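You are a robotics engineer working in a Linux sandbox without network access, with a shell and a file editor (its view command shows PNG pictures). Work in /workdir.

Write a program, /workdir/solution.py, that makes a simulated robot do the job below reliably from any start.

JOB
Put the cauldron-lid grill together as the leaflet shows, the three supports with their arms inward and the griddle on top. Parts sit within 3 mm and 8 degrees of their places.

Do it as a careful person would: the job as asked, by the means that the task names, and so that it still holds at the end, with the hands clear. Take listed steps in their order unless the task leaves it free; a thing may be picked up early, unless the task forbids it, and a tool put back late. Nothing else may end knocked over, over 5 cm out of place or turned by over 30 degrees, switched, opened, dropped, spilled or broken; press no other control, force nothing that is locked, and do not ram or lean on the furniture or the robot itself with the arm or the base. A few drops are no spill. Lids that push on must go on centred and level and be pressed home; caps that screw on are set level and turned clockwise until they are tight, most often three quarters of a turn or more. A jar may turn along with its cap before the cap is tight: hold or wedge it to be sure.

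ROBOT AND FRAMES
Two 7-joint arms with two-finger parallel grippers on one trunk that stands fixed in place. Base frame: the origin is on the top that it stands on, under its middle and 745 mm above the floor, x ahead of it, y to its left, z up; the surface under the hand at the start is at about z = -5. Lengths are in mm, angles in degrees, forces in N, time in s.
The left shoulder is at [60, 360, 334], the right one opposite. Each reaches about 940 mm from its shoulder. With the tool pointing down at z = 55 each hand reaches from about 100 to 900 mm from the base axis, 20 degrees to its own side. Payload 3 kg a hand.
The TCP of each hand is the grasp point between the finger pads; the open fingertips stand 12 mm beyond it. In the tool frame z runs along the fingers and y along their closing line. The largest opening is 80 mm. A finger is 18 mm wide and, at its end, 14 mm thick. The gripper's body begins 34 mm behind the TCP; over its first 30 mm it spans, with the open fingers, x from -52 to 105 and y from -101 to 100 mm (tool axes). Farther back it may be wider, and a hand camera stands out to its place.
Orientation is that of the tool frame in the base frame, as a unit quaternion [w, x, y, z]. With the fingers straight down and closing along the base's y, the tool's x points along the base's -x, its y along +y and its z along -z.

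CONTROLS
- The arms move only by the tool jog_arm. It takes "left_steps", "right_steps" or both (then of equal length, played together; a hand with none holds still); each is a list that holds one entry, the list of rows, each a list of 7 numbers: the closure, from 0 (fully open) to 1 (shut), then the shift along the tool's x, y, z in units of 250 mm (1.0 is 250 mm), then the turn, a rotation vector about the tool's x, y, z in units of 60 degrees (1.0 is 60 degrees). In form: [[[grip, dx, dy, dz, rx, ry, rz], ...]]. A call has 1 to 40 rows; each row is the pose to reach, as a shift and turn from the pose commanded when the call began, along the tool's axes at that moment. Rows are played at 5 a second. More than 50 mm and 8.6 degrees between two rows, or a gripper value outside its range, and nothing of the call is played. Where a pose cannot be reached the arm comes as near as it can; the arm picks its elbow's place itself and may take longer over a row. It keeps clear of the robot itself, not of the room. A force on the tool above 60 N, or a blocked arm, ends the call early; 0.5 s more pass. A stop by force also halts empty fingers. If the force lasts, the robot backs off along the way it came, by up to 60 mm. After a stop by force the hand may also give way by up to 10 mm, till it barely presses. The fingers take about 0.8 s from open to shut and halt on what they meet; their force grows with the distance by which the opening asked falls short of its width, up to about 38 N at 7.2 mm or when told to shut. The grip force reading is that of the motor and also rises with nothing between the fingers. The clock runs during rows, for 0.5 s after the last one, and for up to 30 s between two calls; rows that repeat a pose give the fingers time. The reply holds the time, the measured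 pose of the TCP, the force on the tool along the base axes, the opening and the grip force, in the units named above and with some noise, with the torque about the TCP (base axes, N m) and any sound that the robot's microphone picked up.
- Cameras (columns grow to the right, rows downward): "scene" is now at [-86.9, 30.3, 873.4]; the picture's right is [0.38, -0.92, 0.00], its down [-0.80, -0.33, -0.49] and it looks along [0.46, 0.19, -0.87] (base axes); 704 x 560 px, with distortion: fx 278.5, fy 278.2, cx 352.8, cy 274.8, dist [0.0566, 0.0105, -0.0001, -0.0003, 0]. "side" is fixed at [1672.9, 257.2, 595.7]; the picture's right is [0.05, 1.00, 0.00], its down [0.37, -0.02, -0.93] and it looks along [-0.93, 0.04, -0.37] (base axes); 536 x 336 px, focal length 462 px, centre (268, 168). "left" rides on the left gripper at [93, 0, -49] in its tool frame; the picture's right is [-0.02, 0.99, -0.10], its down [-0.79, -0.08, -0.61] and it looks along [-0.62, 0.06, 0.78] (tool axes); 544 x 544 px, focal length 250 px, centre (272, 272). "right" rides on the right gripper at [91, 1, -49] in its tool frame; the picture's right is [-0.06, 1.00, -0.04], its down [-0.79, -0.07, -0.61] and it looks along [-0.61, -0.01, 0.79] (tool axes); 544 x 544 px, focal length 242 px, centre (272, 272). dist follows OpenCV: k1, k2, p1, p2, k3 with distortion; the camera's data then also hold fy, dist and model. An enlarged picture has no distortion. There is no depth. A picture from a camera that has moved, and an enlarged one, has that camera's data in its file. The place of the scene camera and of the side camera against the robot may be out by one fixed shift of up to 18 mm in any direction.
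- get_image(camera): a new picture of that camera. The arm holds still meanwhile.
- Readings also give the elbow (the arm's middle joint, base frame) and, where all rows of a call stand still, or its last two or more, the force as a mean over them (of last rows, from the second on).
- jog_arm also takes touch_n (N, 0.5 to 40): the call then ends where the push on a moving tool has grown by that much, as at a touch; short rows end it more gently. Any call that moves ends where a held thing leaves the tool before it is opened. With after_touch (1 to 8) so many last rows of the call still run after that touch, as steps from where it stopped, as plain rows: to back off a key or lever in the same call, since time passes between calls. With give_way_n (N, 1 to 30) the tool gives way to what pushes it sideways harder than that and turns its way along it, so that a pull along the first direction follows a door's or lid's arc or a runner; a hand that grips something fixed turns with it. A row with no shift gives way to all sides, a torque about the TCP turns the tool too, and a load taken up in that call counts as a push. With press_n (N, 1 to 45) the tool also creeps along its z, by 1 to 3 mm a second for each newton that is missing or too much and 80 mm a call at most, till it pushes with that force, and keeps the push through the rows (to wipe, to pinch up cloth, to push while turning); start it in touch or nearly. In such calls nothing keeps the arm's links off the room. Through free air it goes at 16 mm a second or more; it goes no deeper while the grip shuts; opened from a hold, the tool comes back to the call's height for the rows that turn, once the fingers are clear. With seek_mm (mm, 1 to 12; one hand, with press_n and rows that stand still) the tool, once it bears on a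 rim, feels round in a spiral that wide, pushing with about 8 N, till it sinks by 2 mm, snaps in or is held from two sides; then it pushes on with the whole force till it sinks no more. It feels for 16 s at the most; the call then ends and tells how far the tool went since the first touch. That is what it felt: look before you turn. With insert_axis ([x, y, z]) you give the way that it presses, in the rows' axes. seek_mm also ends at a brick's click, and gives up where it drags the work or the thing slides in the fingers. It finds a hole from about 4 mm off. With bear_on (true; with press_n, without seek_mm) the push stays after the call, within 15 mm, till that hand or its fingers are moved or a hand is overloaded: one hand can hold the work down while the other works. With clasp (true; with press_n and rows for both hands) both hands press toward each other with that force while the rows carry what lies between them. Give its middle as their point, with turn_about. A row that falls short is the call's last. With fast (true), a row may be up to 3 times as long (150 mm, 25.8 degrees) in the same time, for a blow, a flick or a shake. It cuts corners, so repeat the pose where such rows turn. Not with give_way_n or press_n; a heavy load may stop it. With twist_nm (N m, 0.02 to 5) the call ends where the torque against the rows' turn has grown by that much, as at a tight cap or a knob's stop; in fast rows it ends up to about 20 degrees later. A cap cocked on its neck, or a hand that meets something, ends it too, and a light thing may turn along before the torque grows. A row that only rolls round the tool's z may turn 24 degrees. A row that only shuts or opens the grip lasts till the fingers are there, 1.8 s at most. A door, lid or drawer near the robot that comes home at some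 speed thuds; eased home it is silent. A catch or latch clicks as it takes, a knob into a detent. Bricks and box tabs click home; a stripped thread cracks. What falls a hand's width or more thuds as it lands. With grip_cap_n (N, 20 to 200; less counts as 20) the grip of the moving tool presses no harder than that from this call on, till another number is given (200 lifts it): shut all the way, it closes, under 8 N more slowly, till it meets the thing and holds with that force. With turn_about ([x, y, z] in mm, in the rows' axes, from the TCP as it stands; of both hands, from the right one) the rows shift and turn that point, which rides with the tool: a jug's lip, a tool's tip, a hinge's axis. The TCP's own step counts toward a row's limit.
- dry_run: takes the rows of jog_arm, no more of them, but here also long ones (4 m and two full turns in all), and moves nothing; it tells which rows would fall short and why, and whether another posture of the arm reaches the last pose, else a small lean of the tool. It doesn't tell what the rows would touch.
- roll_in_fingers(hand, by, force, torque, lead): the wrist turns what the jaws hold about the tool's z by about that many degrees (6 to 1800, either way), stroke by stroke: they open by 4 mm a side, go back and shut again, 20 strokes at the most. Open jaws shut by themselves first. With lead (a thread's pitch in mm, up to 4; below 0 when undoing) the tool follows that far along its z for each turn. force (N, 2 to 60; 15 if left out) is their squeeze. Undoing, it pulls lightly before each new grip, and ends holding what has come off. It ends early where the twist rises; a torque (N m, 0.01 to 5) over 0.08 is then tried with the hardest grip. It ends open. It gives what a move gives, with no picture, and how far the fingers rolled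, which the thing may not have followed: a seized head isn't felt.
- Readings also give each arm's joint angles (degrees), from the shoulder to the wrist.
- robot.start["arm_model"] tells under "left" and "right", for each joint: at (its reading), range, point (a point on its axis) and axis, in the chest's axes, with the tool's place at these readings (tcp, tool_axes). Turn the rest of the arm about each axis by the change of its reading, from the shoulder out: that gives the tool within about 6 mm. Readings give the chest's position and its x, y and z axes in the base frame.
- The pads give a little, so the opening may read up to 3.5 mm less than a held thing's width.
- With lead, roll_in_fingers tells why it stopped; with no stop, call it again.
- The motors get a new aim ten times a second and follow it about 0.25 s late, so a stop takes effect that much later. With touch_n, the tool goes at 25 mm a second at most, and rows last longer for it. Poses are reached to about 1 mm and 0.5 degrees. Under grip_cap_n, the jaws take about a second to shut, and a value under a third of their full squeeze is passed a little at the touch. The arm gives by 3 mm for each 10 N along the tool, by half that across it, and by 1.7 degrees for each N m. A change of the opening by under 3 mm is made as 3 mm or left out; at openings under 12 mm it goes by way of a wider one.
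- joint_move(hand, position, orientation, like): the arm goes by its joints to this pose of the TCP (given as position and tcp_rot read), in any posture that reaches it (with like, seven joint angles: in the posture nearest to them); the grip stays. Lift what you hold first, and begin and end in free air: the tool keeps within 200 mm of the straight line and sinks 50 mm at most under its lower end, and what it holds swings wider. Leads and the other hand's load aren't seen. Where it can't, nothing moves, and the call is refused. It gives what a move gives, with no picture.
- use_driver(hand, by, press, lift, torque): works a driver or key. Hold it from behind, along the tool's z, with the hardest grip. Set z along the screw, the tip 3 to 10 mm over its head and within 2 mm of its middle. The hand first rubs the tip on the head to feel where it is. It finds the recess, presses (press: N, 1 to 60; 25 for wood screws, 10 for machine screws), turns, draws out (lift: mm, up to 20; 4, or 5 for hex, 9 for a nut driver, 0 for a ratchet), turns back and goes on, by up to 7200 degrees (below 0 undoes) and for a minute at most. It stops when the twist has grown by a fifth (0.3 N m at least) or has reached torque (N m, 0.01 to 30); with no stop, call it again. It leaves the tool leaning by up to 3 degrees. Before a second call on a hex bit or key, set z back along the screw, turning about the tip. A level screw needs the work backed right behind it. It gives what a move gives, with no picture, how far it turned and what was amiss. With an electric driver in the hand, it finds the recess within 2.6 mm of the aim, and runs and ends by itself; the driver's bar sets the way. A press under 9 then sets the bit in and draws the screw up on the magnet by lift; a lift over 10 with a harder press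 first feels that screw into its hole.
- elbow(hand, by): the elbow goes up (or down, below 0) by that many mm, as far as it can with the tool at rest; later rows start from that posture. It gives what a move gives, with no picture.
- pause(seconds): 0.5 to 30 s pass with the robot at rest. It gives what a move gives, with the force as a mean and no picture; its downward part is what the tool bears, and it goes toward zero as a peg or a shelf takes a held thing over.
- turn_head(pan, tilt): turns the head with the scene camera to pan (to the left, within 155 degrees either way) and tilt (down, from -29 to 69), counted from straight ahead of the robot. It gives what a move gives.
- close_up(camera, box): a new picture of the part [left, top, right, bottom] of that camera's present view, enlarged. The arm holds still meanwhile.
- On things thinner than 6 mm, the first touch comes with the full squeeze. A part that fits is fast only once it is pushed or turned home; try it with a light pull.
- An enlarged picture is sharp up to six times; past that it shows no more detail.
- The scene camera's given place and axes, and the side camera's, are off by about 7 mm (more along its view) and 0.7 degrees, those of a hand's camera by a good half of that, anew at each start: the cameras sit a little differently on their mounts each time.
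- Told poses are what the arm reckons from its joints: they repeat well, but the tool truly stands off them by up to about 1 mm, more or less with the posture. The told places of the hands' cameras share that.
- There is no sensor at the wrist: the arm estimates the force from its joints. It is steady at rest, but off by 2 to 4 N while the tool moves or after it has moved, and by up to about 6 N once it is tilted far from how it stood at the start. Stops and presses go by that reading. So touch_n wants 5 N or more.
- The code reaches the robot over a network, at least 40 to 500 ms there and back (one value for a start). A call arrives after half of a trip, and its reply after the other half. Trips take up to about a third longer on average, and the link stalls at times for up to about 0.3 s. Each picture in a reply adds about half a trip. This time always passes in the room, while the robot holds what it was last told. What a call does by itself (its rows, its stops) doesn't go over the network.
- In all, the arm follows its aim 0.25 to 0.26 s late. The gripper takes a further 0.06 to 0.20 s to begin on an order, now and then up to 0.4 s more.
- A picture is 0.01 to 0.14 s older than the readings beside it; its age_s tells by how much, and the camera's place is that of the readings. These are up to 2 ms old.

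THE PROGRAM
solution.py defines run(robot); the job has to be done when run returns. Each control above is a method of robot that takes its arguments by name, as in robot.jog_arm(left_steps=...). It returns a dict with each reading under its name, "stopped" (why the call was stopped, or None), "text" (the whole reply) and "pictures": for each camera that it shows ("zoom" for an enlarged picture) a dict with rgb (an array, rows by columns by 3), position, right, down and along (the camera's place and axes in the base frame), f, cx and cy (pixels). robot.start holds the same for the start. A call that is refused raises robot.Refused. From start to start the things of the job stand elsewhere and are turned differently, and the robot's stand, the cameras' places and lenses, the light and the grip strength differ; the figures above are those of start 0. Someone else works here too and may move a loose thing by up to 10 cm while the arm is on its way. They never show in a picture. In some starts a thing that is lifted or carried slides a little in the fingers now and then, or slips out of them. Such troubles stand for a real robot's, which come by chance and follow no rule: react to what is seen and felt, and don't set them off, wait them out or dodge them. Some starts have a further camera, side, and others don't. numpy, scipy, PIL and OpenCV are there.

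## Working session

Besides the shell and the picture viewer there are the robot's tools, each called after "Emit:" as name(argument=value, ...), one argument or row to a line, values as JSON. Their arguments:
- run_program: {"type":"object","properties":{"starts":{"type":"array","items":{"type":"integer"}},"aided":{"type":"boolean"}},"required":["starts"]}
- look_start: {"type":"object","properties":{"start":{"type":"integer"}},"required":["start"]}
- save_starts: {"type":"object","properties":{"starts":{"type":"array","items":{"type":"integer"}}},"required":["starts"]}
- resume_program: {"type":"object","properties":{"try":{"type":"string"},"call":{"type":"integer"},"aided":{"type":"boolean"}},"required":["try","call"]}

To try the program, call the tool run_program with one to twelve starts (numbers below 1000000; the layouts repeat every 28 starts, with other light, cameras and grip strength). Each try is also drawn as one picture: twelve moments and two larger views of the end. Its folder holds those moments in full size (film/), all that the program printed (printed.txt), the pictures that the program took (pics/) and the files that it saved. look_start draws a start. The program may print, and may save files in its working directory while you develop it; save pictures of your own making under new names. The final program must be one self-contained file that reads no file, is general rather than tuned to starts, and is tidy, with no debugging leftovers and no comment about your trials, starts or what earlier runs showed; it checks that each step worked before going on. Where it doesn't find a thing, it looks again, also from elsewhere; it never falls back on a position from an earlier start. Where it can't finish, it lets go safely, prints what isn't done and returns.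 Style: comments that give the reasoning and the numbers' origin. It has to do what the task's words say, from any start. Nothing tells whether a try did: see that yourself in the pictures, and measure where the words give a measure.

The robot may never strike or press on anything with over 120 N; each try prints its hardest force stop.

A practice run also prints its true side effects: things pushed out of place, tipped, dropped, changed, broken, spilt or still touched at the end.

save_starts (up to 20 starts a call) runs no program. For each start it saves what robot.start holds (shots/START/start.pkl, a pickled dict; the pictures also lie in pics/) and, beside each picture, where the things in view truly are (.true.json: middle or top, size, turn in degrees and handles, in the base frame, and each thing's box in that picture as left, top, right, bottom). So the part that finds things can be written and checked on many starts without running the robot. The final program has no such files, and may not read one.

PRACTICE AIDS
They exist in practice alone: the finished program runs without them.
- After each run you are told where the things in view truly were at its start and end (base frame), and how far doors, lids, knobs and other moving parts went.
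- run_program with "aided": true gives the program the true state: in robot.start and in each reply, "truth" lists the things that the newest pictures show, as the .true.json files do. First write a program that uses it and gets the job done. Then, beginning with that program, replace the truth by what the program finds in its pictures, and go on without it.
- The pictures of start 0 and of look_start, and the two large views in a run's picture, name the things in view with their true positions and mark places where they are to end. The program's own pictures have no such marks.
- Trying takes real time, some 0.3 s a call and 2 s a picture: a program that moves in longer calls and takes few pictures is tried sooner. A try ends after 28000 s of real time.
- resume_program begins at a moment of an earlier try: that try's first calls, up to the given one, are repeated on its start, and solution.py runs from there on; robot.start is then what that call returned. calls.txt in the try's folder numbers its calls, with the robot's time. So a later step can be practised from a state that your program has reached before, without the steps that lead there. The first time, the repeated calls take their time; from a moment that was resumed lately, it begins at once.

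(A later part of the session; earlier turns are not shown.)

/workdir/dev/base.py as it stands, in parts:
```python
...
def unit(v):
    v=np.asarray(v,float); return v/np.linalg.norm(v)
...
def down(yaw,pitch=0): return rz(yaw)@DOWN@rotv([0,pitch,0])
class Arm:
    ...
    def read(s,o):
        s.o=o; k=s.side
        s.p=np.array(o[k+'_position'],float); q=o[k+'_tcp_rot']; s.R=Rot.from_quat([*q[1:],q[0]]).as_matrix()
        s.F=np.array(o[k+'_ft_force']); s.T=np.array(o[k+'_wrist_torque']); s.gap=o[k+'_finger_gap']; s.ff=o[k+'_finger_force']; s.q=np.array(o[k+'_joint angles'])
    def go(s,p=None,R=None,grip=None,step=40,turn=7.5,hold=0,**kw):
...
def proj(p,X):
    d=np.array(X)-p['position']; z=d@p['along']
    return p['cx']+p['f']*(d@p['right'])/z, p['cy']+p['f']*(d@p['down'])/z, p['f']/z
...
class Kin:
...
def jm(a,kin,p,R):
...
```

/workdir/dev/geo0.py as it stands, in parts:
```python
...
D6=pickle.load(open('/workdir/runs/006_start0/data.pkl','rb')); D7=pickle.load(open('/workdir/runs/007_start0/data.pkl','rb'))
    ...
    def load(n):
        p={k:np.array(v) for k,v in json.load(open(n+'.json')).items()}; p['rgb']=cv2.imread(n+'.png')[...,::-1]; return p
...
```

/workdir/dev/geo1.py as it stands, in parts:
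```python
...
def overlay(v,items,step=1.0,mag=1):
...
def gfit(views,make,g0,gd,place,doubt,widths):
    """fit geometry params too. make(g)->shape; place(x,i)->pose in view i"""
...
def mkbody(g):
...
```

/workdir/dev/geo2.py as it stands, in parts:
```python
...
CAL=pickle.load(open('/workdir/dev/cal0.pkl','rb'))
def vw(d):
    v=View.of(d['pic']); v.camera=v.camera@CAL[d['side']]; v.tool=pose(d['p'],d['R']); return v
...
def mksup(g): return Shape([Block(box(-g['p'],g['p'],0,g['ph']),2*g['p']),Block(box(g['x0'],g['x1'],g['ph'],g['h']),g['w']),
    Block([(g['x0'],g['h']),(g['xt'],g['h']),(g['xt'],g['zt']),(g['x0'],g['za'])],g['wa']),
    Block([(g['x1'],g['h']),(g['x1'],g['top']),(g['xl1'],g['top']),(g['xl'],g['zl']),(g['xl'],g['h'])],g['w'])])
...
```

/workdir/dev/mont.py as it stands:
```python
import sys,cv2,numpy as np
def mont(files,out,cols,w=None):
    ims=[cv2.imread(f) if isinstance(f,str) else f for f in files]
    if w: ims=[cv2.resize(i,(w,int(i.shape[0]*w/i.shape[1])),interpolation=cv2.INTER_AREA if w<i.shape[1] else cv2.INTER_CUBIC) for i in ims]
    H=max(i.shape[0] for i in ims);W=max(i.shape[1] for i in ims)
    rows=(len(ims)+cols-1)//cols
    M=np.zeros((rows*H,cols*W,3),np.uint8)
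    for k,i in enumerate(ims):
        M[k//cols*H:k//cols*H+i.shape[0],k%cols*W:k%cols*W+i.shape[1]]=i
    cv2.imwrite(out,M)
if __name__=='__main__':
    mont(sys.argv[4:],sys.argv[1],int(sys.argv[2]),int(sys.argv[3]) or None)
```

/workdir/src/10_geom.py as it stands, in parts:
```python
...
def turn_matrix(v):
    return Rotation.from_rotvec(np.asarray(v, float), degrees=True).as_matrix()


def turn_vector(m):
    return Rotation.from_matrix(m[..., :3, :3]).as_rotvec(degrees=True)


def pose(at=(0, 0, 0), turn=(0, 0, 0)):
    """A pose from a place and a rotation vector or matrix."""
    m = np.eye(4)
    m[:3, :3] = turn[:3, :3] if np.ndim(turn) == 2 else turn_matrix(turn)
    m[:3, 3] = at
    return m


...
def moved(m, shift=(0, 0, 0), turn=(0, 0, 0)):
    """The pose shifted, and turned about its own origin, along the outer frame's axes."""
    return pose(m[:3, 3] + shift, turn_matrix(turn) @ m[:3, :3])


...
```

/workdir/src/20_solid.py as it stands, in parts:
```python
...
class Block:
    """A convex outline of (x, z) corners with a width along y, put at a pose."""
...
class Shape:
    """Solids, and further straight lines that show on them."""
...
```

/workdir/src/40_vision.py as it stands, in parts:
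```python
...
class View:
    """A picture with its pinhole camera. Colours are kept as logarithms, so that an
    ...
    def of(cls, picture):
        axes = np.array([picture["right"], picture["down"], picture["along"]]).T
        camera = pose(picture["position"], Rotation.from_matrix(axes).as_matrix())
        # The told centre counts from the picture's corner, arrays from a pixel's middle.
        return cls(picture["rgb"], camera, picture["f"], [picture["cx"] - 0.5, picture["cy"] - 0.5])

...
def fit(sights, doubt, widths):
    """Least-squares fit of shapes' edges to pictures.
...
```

View /workdir/dev/m.png

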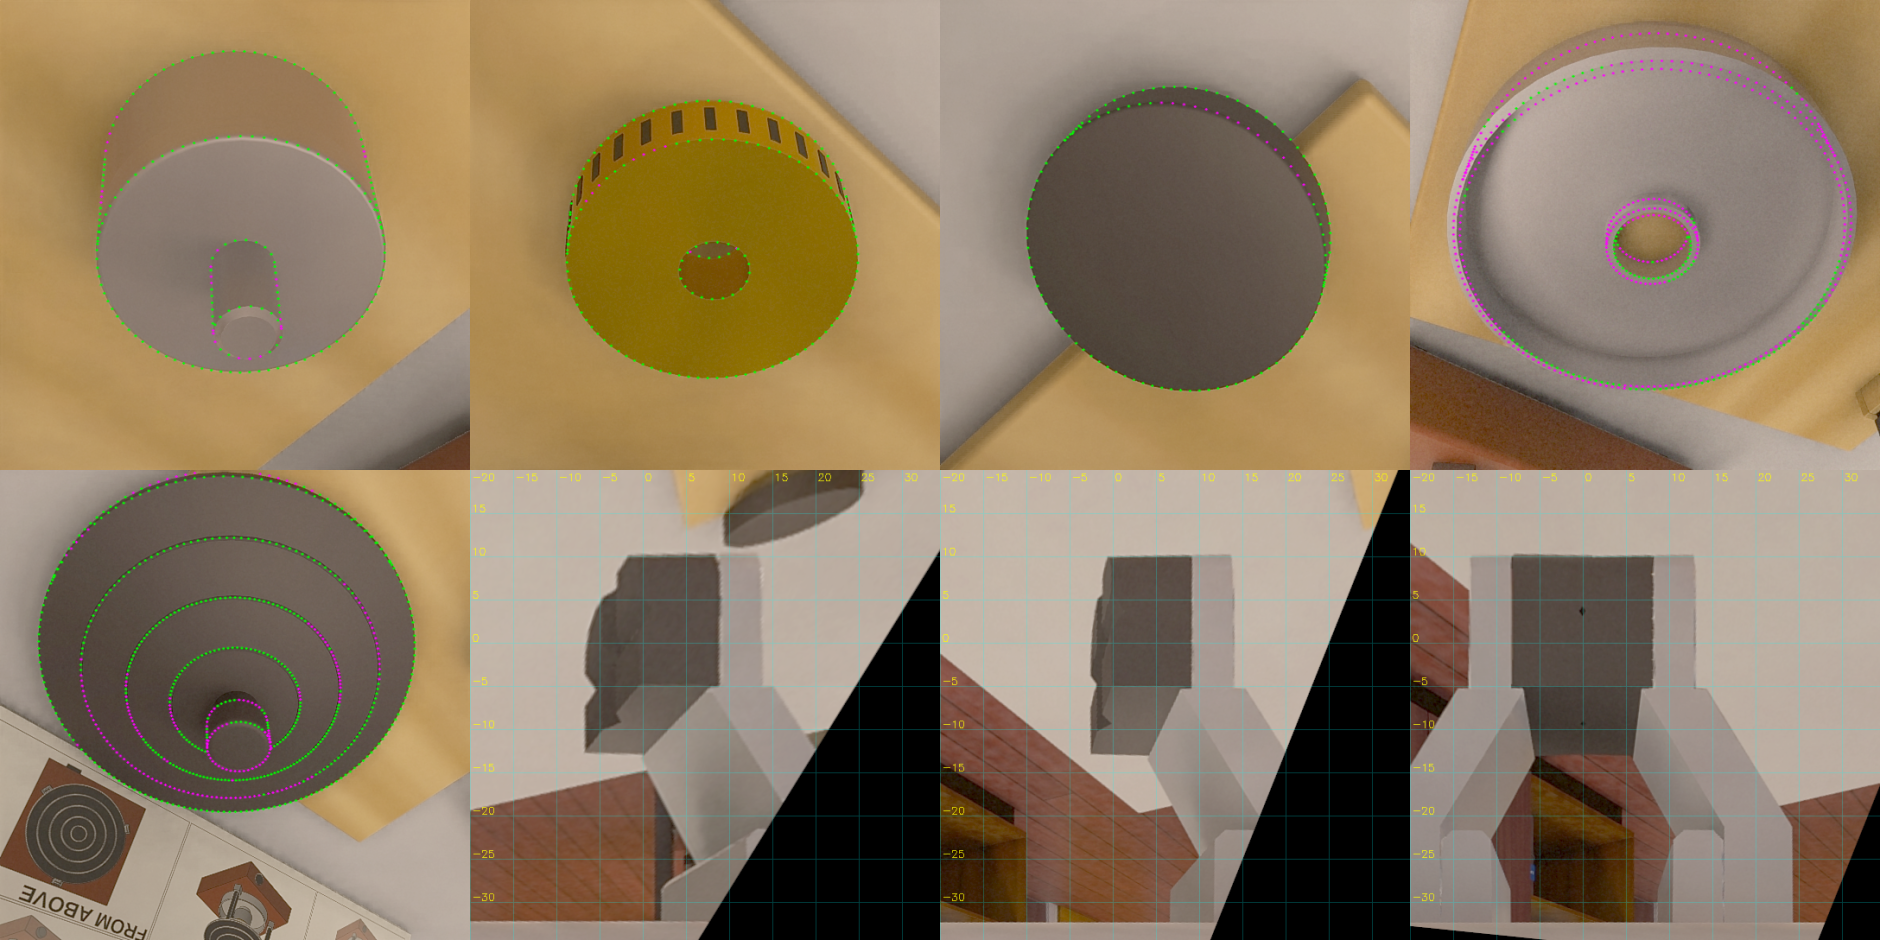

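```bash
cd /workdir
cat > dev/geo3.py <<'E'
exec(open('/workdir/dev/geo2.py').read().split("\nif __name__==")[0])
def fingers(gap,zt=10.1,yl=8.3,yo=13.1):
    L=[]
    for s in (1,-1):
        f=lambda x,y,z: np.array([x,s*(gap/2+y),z])
        L+=[(f(8.8,yl,-4),f(8.8,yl,9)),(f(8.8,yo,-4),f(8.8,yo,9)),(f(8.8,1,zt),f(8.8,12,zt))]
    return Shape([Block(box(-1,1,-200,-199),1,shows=False)],L)
gb=dict(hx=103,hy=103,th=45,dz=-.9,ox=0,oy=0,cr=14.4,ch0=14.3,cr1=12.4,ch=16.6,pr=8.15,ph0=36.8,pr1=7.05,ph=38.3,sr=91,so=9.7,so2=9.7,si=5.7,si2=5.7,sh=16.3)
if __name__=='__main__':
  B0=pose([424,187.6,47],[0,0,26.2]); ims=[]
  for side,ids,fi in (('left',range(20),[D6[i] for i in (32,33,34,35,36)]),('right',range(46,51),[D7[16],D7[20]])):
    V=[View.of(D6[i]['pic']) for i in ids]
    def corr(x,v): return v.camera@inv(pose(x[5:8],x[8:11]))@inv(v.camera)
    S=[(v,mkbody(gb),lambda x,v=v:corr(x,v)@moved(B0,x[:3],[0,0,x[3]])@np.diag([1+x[4]]*3+[1])) for v in V]
    x0=np.r_[0,0,0,0,0,CAL[side][:3,3],0,0,0,0]
    F=[(v,fingers(d['gap']),lambda x,v=v,d=d:corr(x,v)@pose(d['p'],d['R'])@pose([0,0,x[11]])) for d in fi for v in [View.of(d['pic'])]]
    for SS in (S,S+F*3):
        x,f=fit([(v,s,lambda x,p=p:p(x+x0)) for v,s,p in SS],[2,2,2,2,.03,4,4,4,.5,.5,.5,3],[1,1,.7,.5,.5,.3,.3,.2,.2,.1,.1]); x+=x0; print(side,x,x[4].round(4),f)
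    CAL[side]=pose(x[5:8],x[8:11])
  pickle.dump(CAL,open('/workdir/dev/cal0.pkl','wb'))
  for mk,g0,ids,c,t in ((mkhead,dict(r=27.5,h=31,pr=6,ph=51),(20,21,22),(590,319,5),[0,0,0]),(mkring,dict(r=27.8,h=13.4,pr=6.4),(23,24,25),(688,266,5),[0,0,0]),
        (mkcap,dict(r=29.3,h=12),(26,27,28),(775,341,4.5),turn_matrix([0,0,34])@[0,19,0]),
        (mkgrid,dict(r=91.5,h=6,r1=72,h1=14,r2=51,h2=20,r3=31,h3=24,rn=11,hn=26,k0=38,rk=14,k1=53.5),(29,30,31),(593,474,5),[0,0,0]),
        (mkpan,dict(r=74.3,h=22.5,rw=71,f=3.4,ro=18,ri=15,ch=11),range(37,42),(240,50,5),[0,0,0])):
        V=[vw(D6[i]) for i in ids]; P0=pose(c,t); place=lambda x,i: moved(P0,x[:3],[*x[3:5],0]); db=[2,2,.5,.1,.1] if mk!=mkcap else [2,2,2,3,3]
        x0,f=fit([(v,mk(g0),lambda x:place(x,0)) for v in V],db,[2,2,1.5,1,1]); P0=place(x0,0)
        x,g=gfit(V,mk,g0,{k:2 for k in g0},place,db,[1,1,.7,.5,.5,.3,.3,.3,.2,.2]); print(mk.__name__,place(x,0)[:3,3],turn_vector(place(x,0)))
  ims.append(overlay(V[1],[(mk(g),place(x,0))],2))
  gs=dict(p=5,ph=20,x0=-7.3,x1=7.3,h=87.5,w=12.3,xt=-37.5,zt=80.7,za=68,wa=10,top=101,xl1=4,xl=1.5,zl=96)
  V=[];PS=[]
  for c in ((87,114,55),(132,150,55),(176,185,55)):
      P0=pose(c,[0,0,128])@pose(turn=[0,-3.3,0])@pose([15,0,-50.5]); W=[vw(D6[i]) for i in range(42,46)]
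      x,f=fit([(v,mksup(gs),lambda x:P0@pose(x[:3],x[3:])) for v in W],[2]*6,[2,2,1.5,1,1]); PS+=[P0@pose(x[:3],x[3:])]*4; V+=W; print(x,f)
  place=lambda x,i: PS[i]@pose(x[i//4*6:][:3],x[i//4*6+3:][:3])
  x,g=gfit(V,mksup,gs,{k:1.5 for k in gs if k not in('ph',)},place,[1]*18,[1,1,.7,.5,.5,.3,.3,.3,.2,.2])
  ims+=[overlay(V[j],[(mksup(g),place(x,i+j)) for i in (0,4,8)],1.5) for j in (0,3)]
  mont(ims,'/workdir/dev/m.png',3)
E
python3 dev/geo3.py
```

```text
left [ 0.47 -0.09  0.19  0.06 -0.01  0.33 -1.98 -4.66 -0.07 -0.04  0.    0.  ] -0.0068 0.6031034704823326
left [ 0.47 -0.13  0.25  0.16 -0.02  0.02 -2.63 -1.7  -0.06 -0.01 -0.08  2.01] -0.0183 0.5946685915707839
right [-0.49  0.39 -0.27  0.1   0.   -2.3  -2.08 -4.74  0.12  0.03  0.19  0.  ] 0.0047 0.5779154341532339
right [-0.42  0.26  0.05  0.11 -0.03 -2.36 -3.62  4.2   0.19  0.05  0.2   3.63] -0.0301 0.5754013599220723
found [0.6  0.62 0.6 ] rms [0.11 0.11 0.12]
{'r': (26.92, 0.03), 'h': (30.73, 0.15), 'pr': (6.01, 0.04), 'ph': (49.91, 0.17)}
mkhead [590.86 318.83   6.04] [-0.04  0.   -0.  ]
found [0.79 0.79 0.77] rms [0.06 0.08 0.11]
{'r': (27.16, 0.02), 'h': (13.12, 0.11), 'pr': (6.56, 0.05)}
mkring [688.83 265.43   6.38] [ 0.   -0.02 -0.  ]
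found [0.79 0.77 0.77] rms [0.09 0.08 0.08]
{'r': (28.58, 0.03), 'h': (10.9, 0.09)}
mkcap [776.27 340.44   5.47] [-10.94  15.78  -0.04]
found [0.63 0.61 0.64] rms [0.2  0.18 0.2 ]
{'r': (89.92, 0.04), 'h': (7.26, 0.36), 'r1': (71.53, 0.05), 'h1': (13.27, 0.35), 'r2': (51.19, 0.05), 'h2': (19.69, 0.35), 'r3': (30.93, 0.06), 'h3': (24.25, 0.36), 'rn': (10.63, 0.5), 'hn': (26.0, 2.0), 'k0': (37.69, 0.43), 'rk': (13.69, 0.09), 'k1': (53.71, 0.41)}
mkgrid [594.38 474.45   4.96] [ 0.04 -0.03 -0.  ]
found [0.75 0.66 0.56 0.62 0.6 ] rms [0.1  0.11 0.13 0.13 0.08]
{'r': (71.79, 0.03), 'h': (21.99, 0.13), 'rw': (71.8, 0.03), 'f': (4.06, 0.26), 'ro': (17.94, 0.05), 'ri': (14.56, 0.04), 'ch': (12.08, 0.14)}
mkpan [239.56  49.95   5.89] [ 0.02 -0.08  0.  ]
[-1.29 -1.82  1.68 -0.03  0.99  0.97] 0.562364850184581
[-1.27  0.52  1.73  0.    0.81  0.22] 0.5368613799601482
[-1.44  1.65  1.78  0.24  0.91  0.34] 0.5692870667034688
found [0.58 0.57 0.56 0.49 0.55 0.53 0.51 0.44 0.59 0.49 0.5  0.51] rms [0.11 0.17 0.16 0.17 0.14 0.19 0.18 0.17 0.15 0.2  0.21 0.13]
{'p': (5.07, 0.09), 'x0': (-7.4, 0.18), 'x1': (6.95, 0.19), 'h': (87.87, 0.18), 'w': (11.64, 0.06), 'xt': (-36.58, 0.2), 'zt': (81.71, 0.22), 'za': (68.43, 0.25), 'wa': (11.68, 0.07), 'top': (98.28, 0.2), 'xl1': (6.83, 0.23), 'xl': (2.36, 0.21), 'zl': (91.96, 0.23)}
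```

View /workdir/dev/m.png

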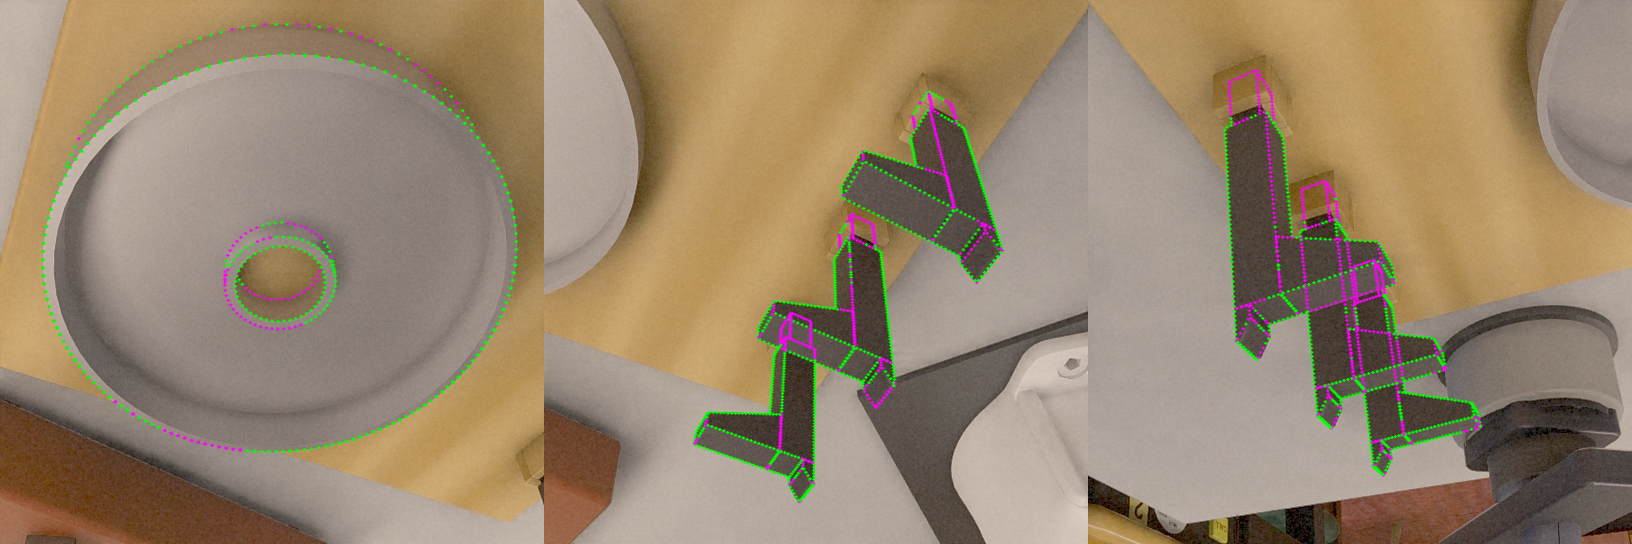

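```bash
cd /workdir; cat dev/base.py - > solution.py <<'E'
def run(robot):
    s=robot.start
    L,R=Arm(robot,'left'),Arm(robot,'right')
    T={}
    for t in s['truth']: T.setdefault(t['name'],[]).append(t)
    D=[]; K={k:Kin(s,k) for k in ('left','right')}
    def mount(a):
        p=s['pictures'][a.side]
        return a.R.T@(p['position']-a.p), a.R.T@np.array([p['right'],p['down'],p['along']]).T, p['f']
    M={a.side:mount(a) for a in (L,R)}
    def shot(a,name,X,r):
        t,C,f=M[a.side]; C=a.R@C
        pic=dict(position=a.p+a.R@t,right=C[:,0],down=C[:,1],along=C[:,2],f=f,cx=272,cy=272)
        u,v,k=proj(pic,X); r=r*k
        o=robot.close_up(camera=a.side,box=[int(np.clip(w,0,544)) for w in (min(u-r,500),min(v-r,500),max(u+r,44),max(v+r,44))])
        D.append(dict(name=name,side=a.side,p=a.p,R=a.R,q=a.q,gap=a.gap,pic=o['pictures']['zoom'],truth=s['truth']))
    def view(a,name,X,r,yaw,pitch,dist,ang=25,lat=0):
        Rt=down(yaw,pitch); t=M[a.side][0]
        d=Rt@unit([-np.sin(np.radians(ang)),np.tan(np.radians(lat)),np.cos(np.radians(ang))])
        p=np.array(X)-d*dist-Rt@t
        if not jm(a,K[a.side],p+[0,0,60],Rt): return False
        a.go(p,Rt,hold=2)
        shot(a,name,X,r); shot(a,'pin',X,30)
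        a.go(p+[0,0,60])
    b=np.array(T['grill body'][0]['centre'])+[0,0,25]
    for a,sg in ((L,1),(R,-1)):
        a.go(a.p*[1,1,0]+[0,0,450]); jm(a,K[a.side],[260,sg*706,450],down(sg*60))
    robot.get_image(camera='scene'); robot.get_image(camera='side')
    for a,sg in ((L,1),(R,-1)):
        az=np.degrees(np.arctan2(b[1]-sg*360,b[0]-60))
        jm(a,K[a.side],b*[1,1,0]+[0,0,450],down(az))
        for yaw,pitch,dist,ang,lat in ((0,0,400,20,0),(0,0,170,25,0),(0,0,250,5,0),(0,25,250,50,0),(0,10,250,25,25),(0,10,250,25,-25),(90,0,200,25,0),(90,0,350,15,0),(-90,0,200,25,0),(-90,0,350,15,0),(-180,0,200,25,0),(-180,0,350,15,0),(-180,-15,250,10,0)):
            view(a,'body',b,125,az+yaw,pitch,dist,ang,lat)
        for g in (0,0.5,1):
            a.go(grip=g,hold=3); shot(a,'fingers',a.p,65 if g<0.5 else 40)
        a.go(a.p*[1,1,0]+[0,0,450],grip=0); jm(a,K[a.side],[260,sg*706,450],down(sg*60))
    pickle.dump(D,open('data.pkl','wb'))
    for pan in (90,-90):
        robot.turn_head(pan=pan,tilt=30); robot.get_image(camera='scene')
    print('\n'*3000)
E
```

```text
(no output)
```

Emit:
run_program(
  starts=[0,4],
  aided=true,
)

```text
start 0: the program ran to its end; ended at 167 s after 158 calls; force stops 0; side effects: none; picture: runs/008_start0/film.png
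truly, at the start (base frame, mm): grill body middle [425.0, 184.0, 40.0], turned 26.0 degrees; drip pan middle [240.0, 50.0, 17.0], turned -163.0 degrees; burner head middle [590.0, 319.0, 31.0], turned -103.0 degrees; flame ring middle [688.0, 266.0, 12.0], turned 143.0 degrees; burner cap middle [777.0, 342.0, 11.0], turned 14.0 degrees; lid support middle [87.0, 114.0, 55.0], turned 128.0 degrees; lid support middle [132.0, 150.0, 55.0], turned 128.0 degrees; lid support middle [176.0, 185.0, 55.0], turned 128.0 degrees; cauldron lid griddle middle [593.0, 474.0, 32.0], turned 85.0 degrees; grill leaflet middle [395.0, 565.0, 121.0], turned 34.0 degrees; burner parts board middle [619.0, 360.0, 0.0], turned 34.0 degrees
truly, at the end (base frame, mm): grill body middle [425.0, 184.0, 40.0], turned 26.0 degrees; drip pan middle [240.0, 50.0, 17.0], turned -163.0 degrees; burner head middle [590.0, 319.0, 31.0], turned -103.0 degrees; flame ring middle [688.0, 266.0, 12.0], turned 143.0 degrees; burner cap middle [777.0, 342.0, 11.0], turned 14.0 degrees; lid support middle [87.0, 114.0, 55.0], turned 128.0 degrees; lid support middle [132.0, 150.0, 55.0], turned 128.0 degrees; lid support middle [176.0, 185.0, 55.0], turned 128.0 degrees; cauldron lid griddle middle [593.0, 474.0, 32.0], turned 85.0 degrees; grill leaflet middle [395.0, 565.0, 121.0], turned 34.0 degrees

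start 4: the program ran to its end; ended at 166 s after 158 calls; force stops 0; side effects: none; picture: runs/008_start4/film.png
truly, at the start (base frame, mm): grill body middle [473.0, -114.0, 39.0], turned -11.0 degrees; drip pan middle [181.0, -127.0, 15.0], turned -50.0 degrees; burner head middle [628.0, -279.0, 29.0], turned -54.0 degrees; flame ring middle [714.0, -258.0, 9.0], turned 30.0 degrees; burner cap middle [815.0, -301.0, 9.0], turned -9.0 degrees; lid support middle [179.0, 65.0, 55.0], turned 74.0 degrees; lid support middle [236.0, 49.0, 55.0], turned 74.0 degrees; lid support middle [293.0, 33.0, 55.0], turned 74.0 degrees; cauldron lid griddle middle [828.0, -131.0, 30.0], turned 50.0 degrees; grill leaflet middle [762.0, 133.0, 127.0], turned -14.0 degrees; burner parts board middle [721.0, -173.0, -3.0], turned -11.0 degrees
truly, at the end (base frame, mm): grill body middle [473.0, -114.0, 39.0], turned -11.0 degrees; drip pan middle [181.0, -127.0, 15.0], turned -50.0 degrees; burner head middle [628.0, -279.0, 29.0], turned -54.0 degrees; flame ring middle [714.0, -258.0, 9.0], turned 30.0 degrees; burner cap middle [815.0, -301.0, 9.0], turned -9.0 degrees; lid support middle [179.0, 65.0, 55.0], turned 74.0 degrees; lid support middle [236.0, 49.0, 55.0], turned 74.0 degrees; lid support middle [293.0, 33.0, 55.0], turned 74.0 degrees; cauldron lid griddle middle [828.0, -131.0, 30.0], turned 50.0 degrees
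```

```bash
cd /workdir
cat > dev/geo4.py <<'E'
exec(open('/workdir/dev/geo3.py').read().split("\nif __name__==")[0])
import sys
for run in sys.argv[1:]:
  D=pickle.load(open(f'/workdir/runs/{run}/data.pkl','rb'))
  t=D[0]['truth'][0]; k0=t['size'][1]/214.4
  B0=pose([*t['centre'][:2],t['foot_top_z'][1]-38.3*k0],[0,0,t['yaw']])@pose([0,4.2,0])
  for side in ('left','right'):
    E=[d for d in D if d['side']==side]
    def corr(x,v): return v.camera@np.array([[1+x[12],0,x[13],0],[0,1+x[12],x[14],0],[0,0,1,0],[0,0,0,1]])@inv(pose(x[5:8],x[8:11]))@inv(v.camera)
    body=mkbody(gb); body.lines=body.lines[4:]
    S=lambda n,sh:[(v,sh,lambda x,v=v:corr(x,v)@moved(B0,x[:3],[0,0,x[3]])@np.diag([k0+x[4]]*3+[1])) for d in E if d['name']==n for v in [View.of(d['pic'])]]
    F=[(v,fingers(d['gap']),lambda x,v=v,d=d:corr(x,v)@pose(d['p'],d['R'])@pose([x[15],x[16],x[11]])) for d in E if d['name']=='fingers' for v in [View.of(d['pic'])]]
    db=np.array([2,2,2,2,.02,4,4,4,.5,.5,.5,3,1e-5,1e-5,1e-5,3,3])
    x0,f=fit(S('body',mkbody(gb)),db,[4,3,3,2,2,1.5,1.5,1,1])
    for fr in (0,1):
        if fr: db[12:15]=.02
        x,f=fit([(v,s,lambda x,p=p:p(x+x0)) for v,s,p in S('body',body)+S('pin',body)+F*3],db,[1,1,.7,.5,.5,.4,.4,.3,.3]); x+=x0
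        print(run,side,'body',x[:4],'k %.4f'%(1+x[4]/k0),'cam',x[5:11],'intr%',x[12:15]*100,'finger',x[[15,16,11]],round(f,2))
        if not fr and run.endswith('start0'): CAL[side]=pose(x[5:8],x[8:11]); pickle.dump(CAL,open('/workdir/dev/cal0.pkl','wb'))
        if not fr: print('   pin resid',np.array([fit([(v,s,lambda y,p=p:moved(p(x),[*y,0]))],[3,3],[1,.5,.3,.2,.1])[0] for v,s,p in S('pin',body)]).T.round(1).tolist())
E
python3 dev/geo4.py 008_start0 008_start4; ls runs/008_start0/pics/*scene.png;  python3 dev/mont.py dev/m.png 3 600 $(ls runs/008_start0/pics/*scene.png | tail -3) $(ls runs/008_start4/pics/*scene.png | tail -3)
```

```text
008_start0 left body [ 1.24 -0.24 -0.    0.19] k 1.0007 cam [ 0.74 -1.99 -5.93 -0.08 -0.12  0.04] intr% [ 0.  0. -0.] finger [ 2.32  0.42 -1.77] 0.72
   pin resid [[0.0, -0.1, -0.1, -0.0, -0.1, -0.0, 0.0, 0.1, 0.1, -0.0, -0.2, 0.1, -0.1], [0.2, -0.0, 0.0, -0.1, -0.1, -0.0, -0.1, 0.1, -0.1, 0.1, -0.3, 0.1, 0.2]]
008_start0 left body [ 1.24 -0.23 -0.04  0.19] k 1.0009 cam [ 0.75 -2.02 -5.91 -0.05 -0.08  0.05] intr% [ 0.    0.09 -0.06] finger [ 2.3   0.43 -1.72] 0.72
008_start0 right body [ 0.42  0.16 -0.02  0.2 ] k 0.9980 cam [-2.05 -2.53 -2.65  0.12 -0.04  0.26] intr% [0. 0. 0.] finger [ 1.99  0.26 -1.17] 0.67
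   pin resid [[0.1, 0.0, -0.0, 0.1, 0.1, -0.1, -0.3, 0.0, 0.1, -0.0, 0.0, -0.1, 0.0], [0.1, -0.2, -0.1, 0.0, -0.2, -0.0, 0.1, 0.1, -0.0, 0.2, -0.1, 0.0, 0.1]]
008_start0 right body [0.42 0.16 0.05 0.2 ] k 0.9976 cam [-2.05 -2.37 -2.97  0.06 -0.02  0.26] intr% [0.1  0.04 0.15] finger [ 2.07  0.25 -1.43] 0.67
008_start4 left body [-0.65  0.34  0.16  0.21] k 0.9978 cam [ 0.35 -1.42  1.11 -0.07  0.28 -0.42] intr% [-0.  0.  0.] finger [ 1.69 -0.28 -1.15] 0.65
   pin resid [[-0.0, -0.2, 0.0, -0.1, 0.1, -0.1, 0.1, -0.1, 0.1, -0.0, 0.1, 0.0, 0.0], [-0.1, 0.1, -0.1, 0.1, -0.0, -0.2, 0.2, 0.2, 0.0, 0.1, -0.0, -0.1, -0.1]]
008_start4 left body [-0.65  0.34  0.17  0.21] k 0.9976 cam [ 0.35 -1.42  1.19 -0.11  0.29 -0.42] intr% [-0.04  0.02  0.07] finger [ 1.69 -0.27 -1.14] 0.65
008_start4 right body [ 0.29  1.47 -0.07  0.11] k 0.9987 cam [ 0.04  6.3   5.54  0.01 -0.15 -0.12] intr% [-0.  0.  0.] finger [ 1.33  0.6  -1.86] 0.45
   pin resid [[0.1, 0.1, 0.1, 0.1, 0.1, -0.4, -0.4, 0.0, 0.2, -0.0, -0.1, -0.1, 0.0], [0.5, -0.3, -0.1, 0.2, 0.0, -0.1, -0.5, 0.2, -0.7, 0.3, -1.3, 0.3, -0.1]]
008_start4 right body [0.3  1.48 0.01 0.11] k 0.9985 cam [ 0.08  6.34  5.54 -0.   -0.09 -0.11] intr% [0.   0.15 0.03] finger [ 1.32  0.62 -1.91] 0.45
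runs/008_start0/pics/000_scene.png
runs/008_start0/pics/006_scene.png
runs/008_start0/pics/182_scene.png
runs/008_start0/pics/184_scene.png
```

View /workdir/dev/m.png

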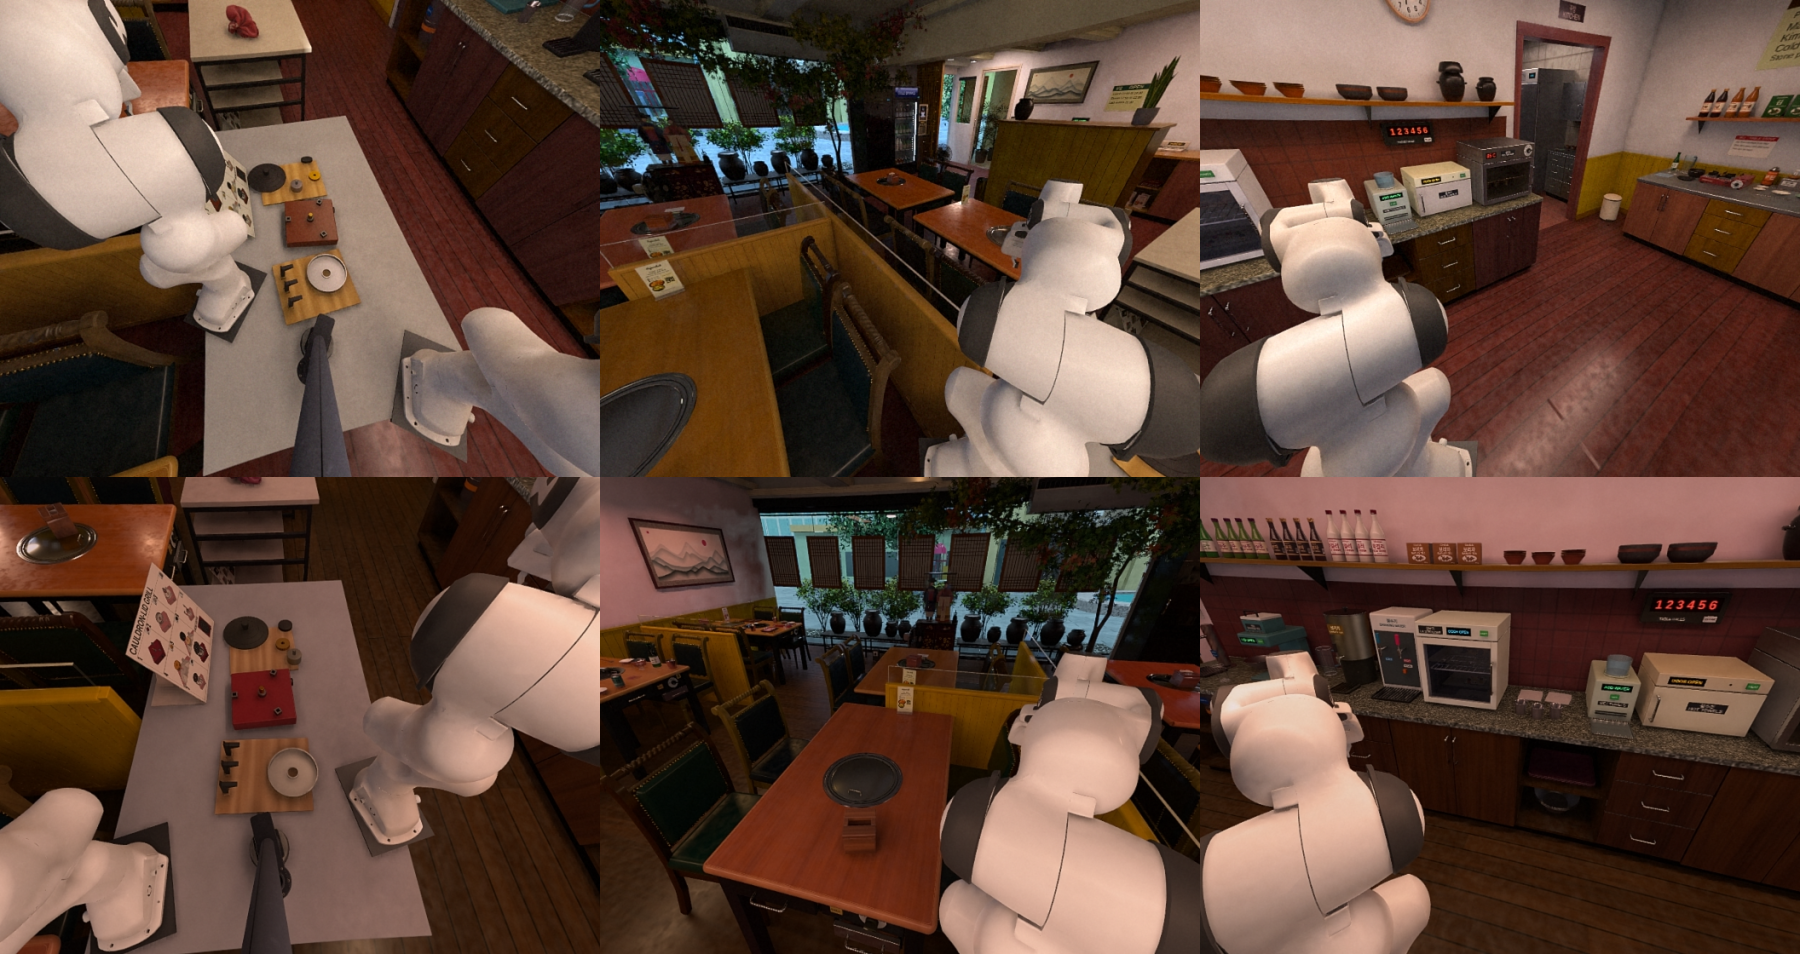

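```bash
cd /workdir
python3 - <<'E'
s=open('dev/geo3.py').read()
i=s.index("  B0=pose([424"); j=s.index("  for mk,g0,ids,c,t")
s=s[:i]+"  ims=[]\n"+s[j:]
s=s.replace("r=74.3,h=22.5,rw=71","r=74.2,h=22.4,rw=70.8").replace("db,[2,2,1.5,1,1]); P0=place","db,[2,2,1.5,1,1,.5,.5]); P0=place").replace("db,[1,1,.7,.5,.5,.3,.3,.3,.2,.2]); print(mk","db,[.7,.5,.5,.3,.3,.3,.2,.2]); print(mk").replace("xl1=4,xl=1.5,zl=96","xl1=5.5,xl=2.3,zl=95")
s=s[:s.index("  ims+=[overlay(V[j]")]+'''
  V=[];PS=[]
  for i in (20,21,22,23,24,25,26):
      d=D7[i]; H=pose(d['hp'],d['hR']); P0=H@pose([-4.5,0,84],[0,180,0])@pose(turn=[0,-2.5,0]); v=vw(d)
      v.screens=[(Shape([Block(box(-11,11,-60,12),16,pose([0,s*14,0])) for s in (1,-1)]),H)]
      x,f=fit([(v,mksup(g),lambda x:P0@pose(x[:3],x[3:]))],[1.5]*3+[.5]*3,[2,2,1.5,1,1,.5,.5]); PS+=[P0@pose(x[:3],x[3:])]; V+=[v]; print(x,f)
  place=lambda x,i: PS[i]@pose(x[i*6:][:3],x[i*6+3:][:3])
  x,g=gfit(V,mksup,g,{k:.5 for k in gs if k not in ('h',)},place,[.5]*42,[.7,.5,.5,.3,.3,.3,.2,.2,.1,.1])
  for i in range(7): d=D7[20+i]; M=inv(pose(d['hp'],d['hR']))@place(x,i); print(M[:3,3],M[:3,2])
  ims=[overlay(V[j],[(mksup(g),place(x,j))],1.5) for j in (0,2)]
  D=pickle.load(open('/workdir/runs/008_start4/data.pkl','rb')); ims.append([d for d in D if d['side']=='right'][2]['pic']['rgb'][...,::-1])
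  mont(ims,'/workdir/dev/m.png',3)
'''
open('dev/geo3.py','w').write(s)
E
python3 dev/geo3.py
```

```text
found [0.58 0.56 0.61] rms [0.1  0.12 0.12]
{'r': (27.59, 0.03), 'h': (31.22, 0.15), 'pr': (6.15, 0.04), 'ph': (50.83, 0.17)}
mkhead [590.87 318.78   5.27] [-0.09 -0.02 -0.  ]
found [0.72 0.83 0.83] rms [0.1  0.07 0.09]
{'r': (27.78, 0.02), 'h': (13.37, 0.11), 'pr': (6.69, 0.05)}
mkring [688.83 265.4    5.9 ] [ 0.02 -0.01  0.  ]
found [0.72 0.77 0.69] rms [0.13 0.09 0.12]
{'r': (29.23, 0.03), 'h': (11.16, 0.1)}
mkcap [776.2  340.39   4.96] [-10.94  15.79  -0.04]
found [0.62 0.56 0.67] rms [0.2  0.2  0.16]
{'r': (91.57, 0.04), 'h': (5.83, 0.33), 'r1': (72.09, 0.06), 'h1': (13.17, 0.33), 'r2': (51.39, 0.05), 'h2': (19.79, 0.32), 'r3': (31.03, 0.06), 'h3': (23.6, 0.33), 'rn': (10.87, 0.54), 'hn': (26.0, 2.0), 'k0': (37.62, 0.44), 'rk': (14.17, 0.1), 'k1': (52.98, 0.42)}
mkgrid [594.09 474.5    5.59] [ 0.   -0.32  0.  ]
found [0.71 0.62 0.54 0.63 0.54] rms [0.1  0.13 0.13 0.12 0.09]
{'r': (74.15, 0.02), 'h': (22.55, 0.12), 'rw': (70.93, 0.03), 'f': (4.05, 0.25), 'ro': (18.53, 0.05), 'ri': (15.04, 0.04), 'ch': (12.29, 0.13)}
mkpan [239.49  49.96   5.61] [ 0.06 -0.01  0.  ]
[-0.93 -0.55  2.22 -0.06  0.91  0.58] 0.5877822063392906
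[-1.08  0.41  2.13 -0.04  0.84 -0.04] 0.5537895733723482
[-1.06  0.09  2.39  0.16  0.63  0.22] 0.6013574181109813
found [0.58 0.6  0.55 0.49 0.55 0.55 0.5  0.45 0.59 0.49 0.52 0.52] rms [0.1  0.16 0.17 0.18 0.14 0.19 0.19 0.18 0.15 0.21 0.2  0.13]
{'p': (5.37, 0.09), 'x0': (-7.32, 0.18), 'x1': (7.42, 0.19), 'h': (89.15, 0.18), 'w': (11.94, 0.07), 'xt': (-37.24, 0.2), 'zt': (82.83, 0.22), 'za': (69.28, 0.25), 'wa': (12.01, 0.07), 'top': (99.83, 0.2), 'xl1': (7.29, 0.23), 'xl': (2.71, 0.21), 'zl': (93.35, 0.23)}
[ 0.16  0.08  0.5  -0.01 -0.18 -0.01] 0.7164578339242527
[ 1.08  1.04  0.21 -0.18 -0.3  -0.02] 0.7991290399250214
[-0.64  1.02  0.79  0.03 -0.33 -0.14] 0.7323996245575142
[ 0.39  0.65  0.36 -0.04 -0.   -0.13] 0.7008042414312632
[ 0.95  0.08  0.1   0.01  0.02 -0.  ] 0.7999926235510737
[ 0.52  0.81  0.37 -0.16 -0.09 -0.02] 0.8099056513170834
[ 0.8   0.85  0.19  0.01 -0.37  0.17] 0.7912637815563383
found [0.68 0.74 0.66 0.42 0.55 0.72 0.7 ] rms [0.07 0.1  0.11 0.08 0.07 0.06 0.13]
{'p': (5.06, 0.03), 'ph': (20.24, 0.09), 'x0': (-7.23, 0.07), 'x1': (7.99, 0.08), 'w': (12.05, 0.09), 'xt': (-37.16, 0.17), 'zt': (82.47, 0.13), 'za': (69.21, 0.11), 'wa': (12.08, 0.11), 'top': (99.78, 0.16), 'xl1': (7.57, 0.34), 'xl': (2.74, 0.45), 'zl': (93.58, 0.29)}
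[-4.67  0.08 83.45] [ 0.05  0.   -1.  ]
[-5.56  1.15 83.53] [ 0.05  0.   -1.  ]
[-3.59  1.11 83.17] [ 0.05 -0.   -1.  ]
[-4.98  0.64 83.7 ] [ 0.05  0.   -1.  ]
[-5.3   0.32 83.82] [ 0.05 -0.   -1.  ]
[-5.22  1.07 83.44] [ 0.05  0.01 -1.  ]
[-5.2   0.98 83.78] [ 0.05  0.   -1.  ]
```

View /workdir/dev/m.png

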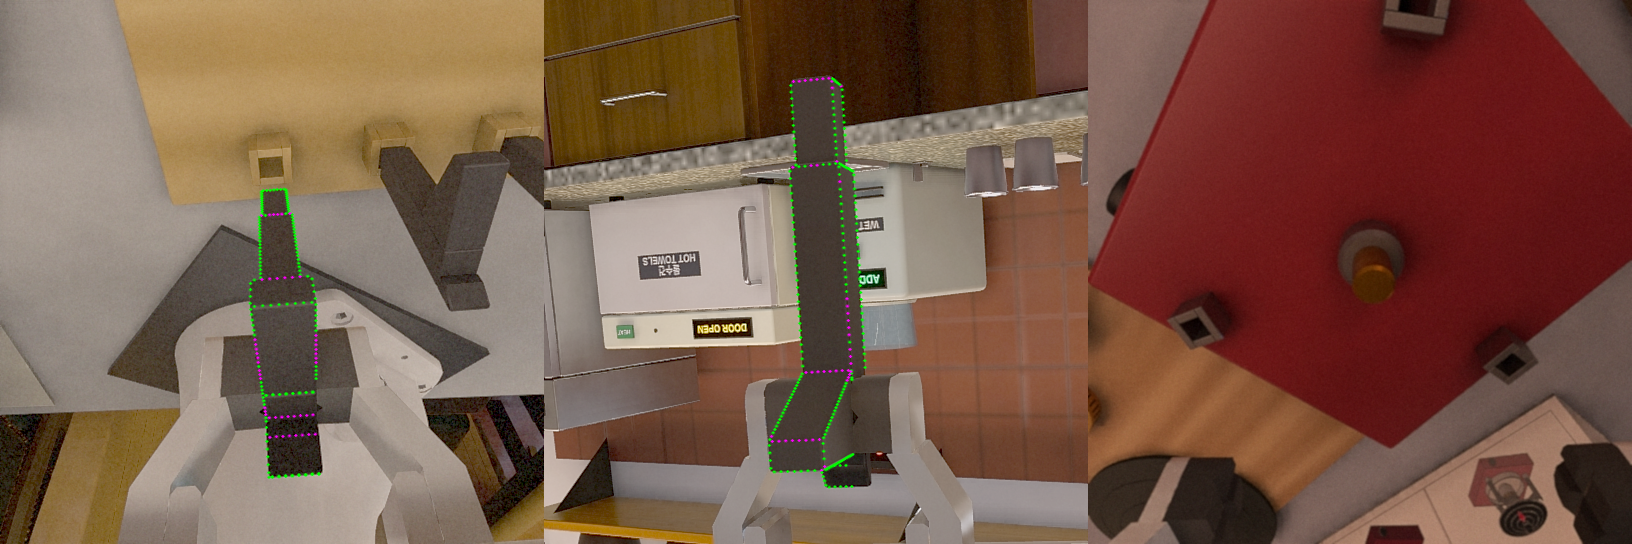

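```bash
cd /workdir
cat dev/base.py - > solution.py <<'E'
def run(robot):
    s=robot.start
    L,R=Arm(robot,'left'),Arm(robot,'right')
    D=[]; K={k:Kin(s,k) for k in ('left','right')}
    def mount(a):
        p=s['pictures'][a.side]
        return a.R.T@(p['position']-a.p), a.R.T@np.array([p['right'],p['down'],p['along']]).T, p['f']
    M={a.side:mount(a) for a in (L,R)}
    def shot(a,name,X,r,h):
        t,C,f=M[a.side]; C=a.R@C
        pic=dict(position=a.p+a.R@t,right=C[:,0],down=C[:,1],along=C[:,2],f=f,cx=272,cy=272)
        u,v,k=proj(pic,X); r=r*k
        o=robot.close_up(camera=a.side,box=[int(np.clip(w,0,544)) for w in (min(u-r,500),min(v-r,500),max(u+r,44),max(v+r,44))])
        D.append(dict(name=name,side=a.side,p=a.p,R=a.R,q=a.q,gap=a.gap,pic=o['pictures']['zoom'],hp=h.p,hR=h.R,hgap=h.gap))
    def campose(a,X,yaw,pitch,dist,ang=30):
        Rt=down(yaw,pitch); t=M[a.side][0]
        d=Rt@[-np.sin(np.radians(ang)),0,np.cos(np.radians(ang))]
        jm(a,K[a.side],np.array(X)-d*dist-Rt@t,Rt)
    L.go([400,500,400]); R.go([500,-300,330])
    jm(L,K['left'],[560,200,300],down(0)); X=np.array([560,200,400])
    campose(R,X,90,-70,550,20); shot(R,'hand',X,200,L)
    L.go(R=down(-90)); shot(R,'hand',X,200,L)
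    L.go([500,200,200],down(-60)); R.go(R.p+[0,-200,0])
    T=np.array([450,190,150.]); Q=down(-60)
    print('REL')
    for dz in (20,10,6,4,2,2,2,2,2,0,-2,-10):
        L.cp,L.cR=L.p.copy(),L.R.copy(); L.go(T+[0,0,dz],Q,step=10)
    print('STEP')
    for i in range(8): L.go(L.cp+[0,0.2,0])
    for i in range(8): L.go(L.cp+[0.2,0,0])
    for i in range(3): L.go(hold=5)
    L.go([400,500,400])
    campose(R,[-100,0,200],130,-50,500,20); shot(R,'pole',[-100,0,200],300,L)
    pickle.dump(D,open('data.pkl','wb'))
    print('\n'*3000)
E
```

```text
(no output)
```

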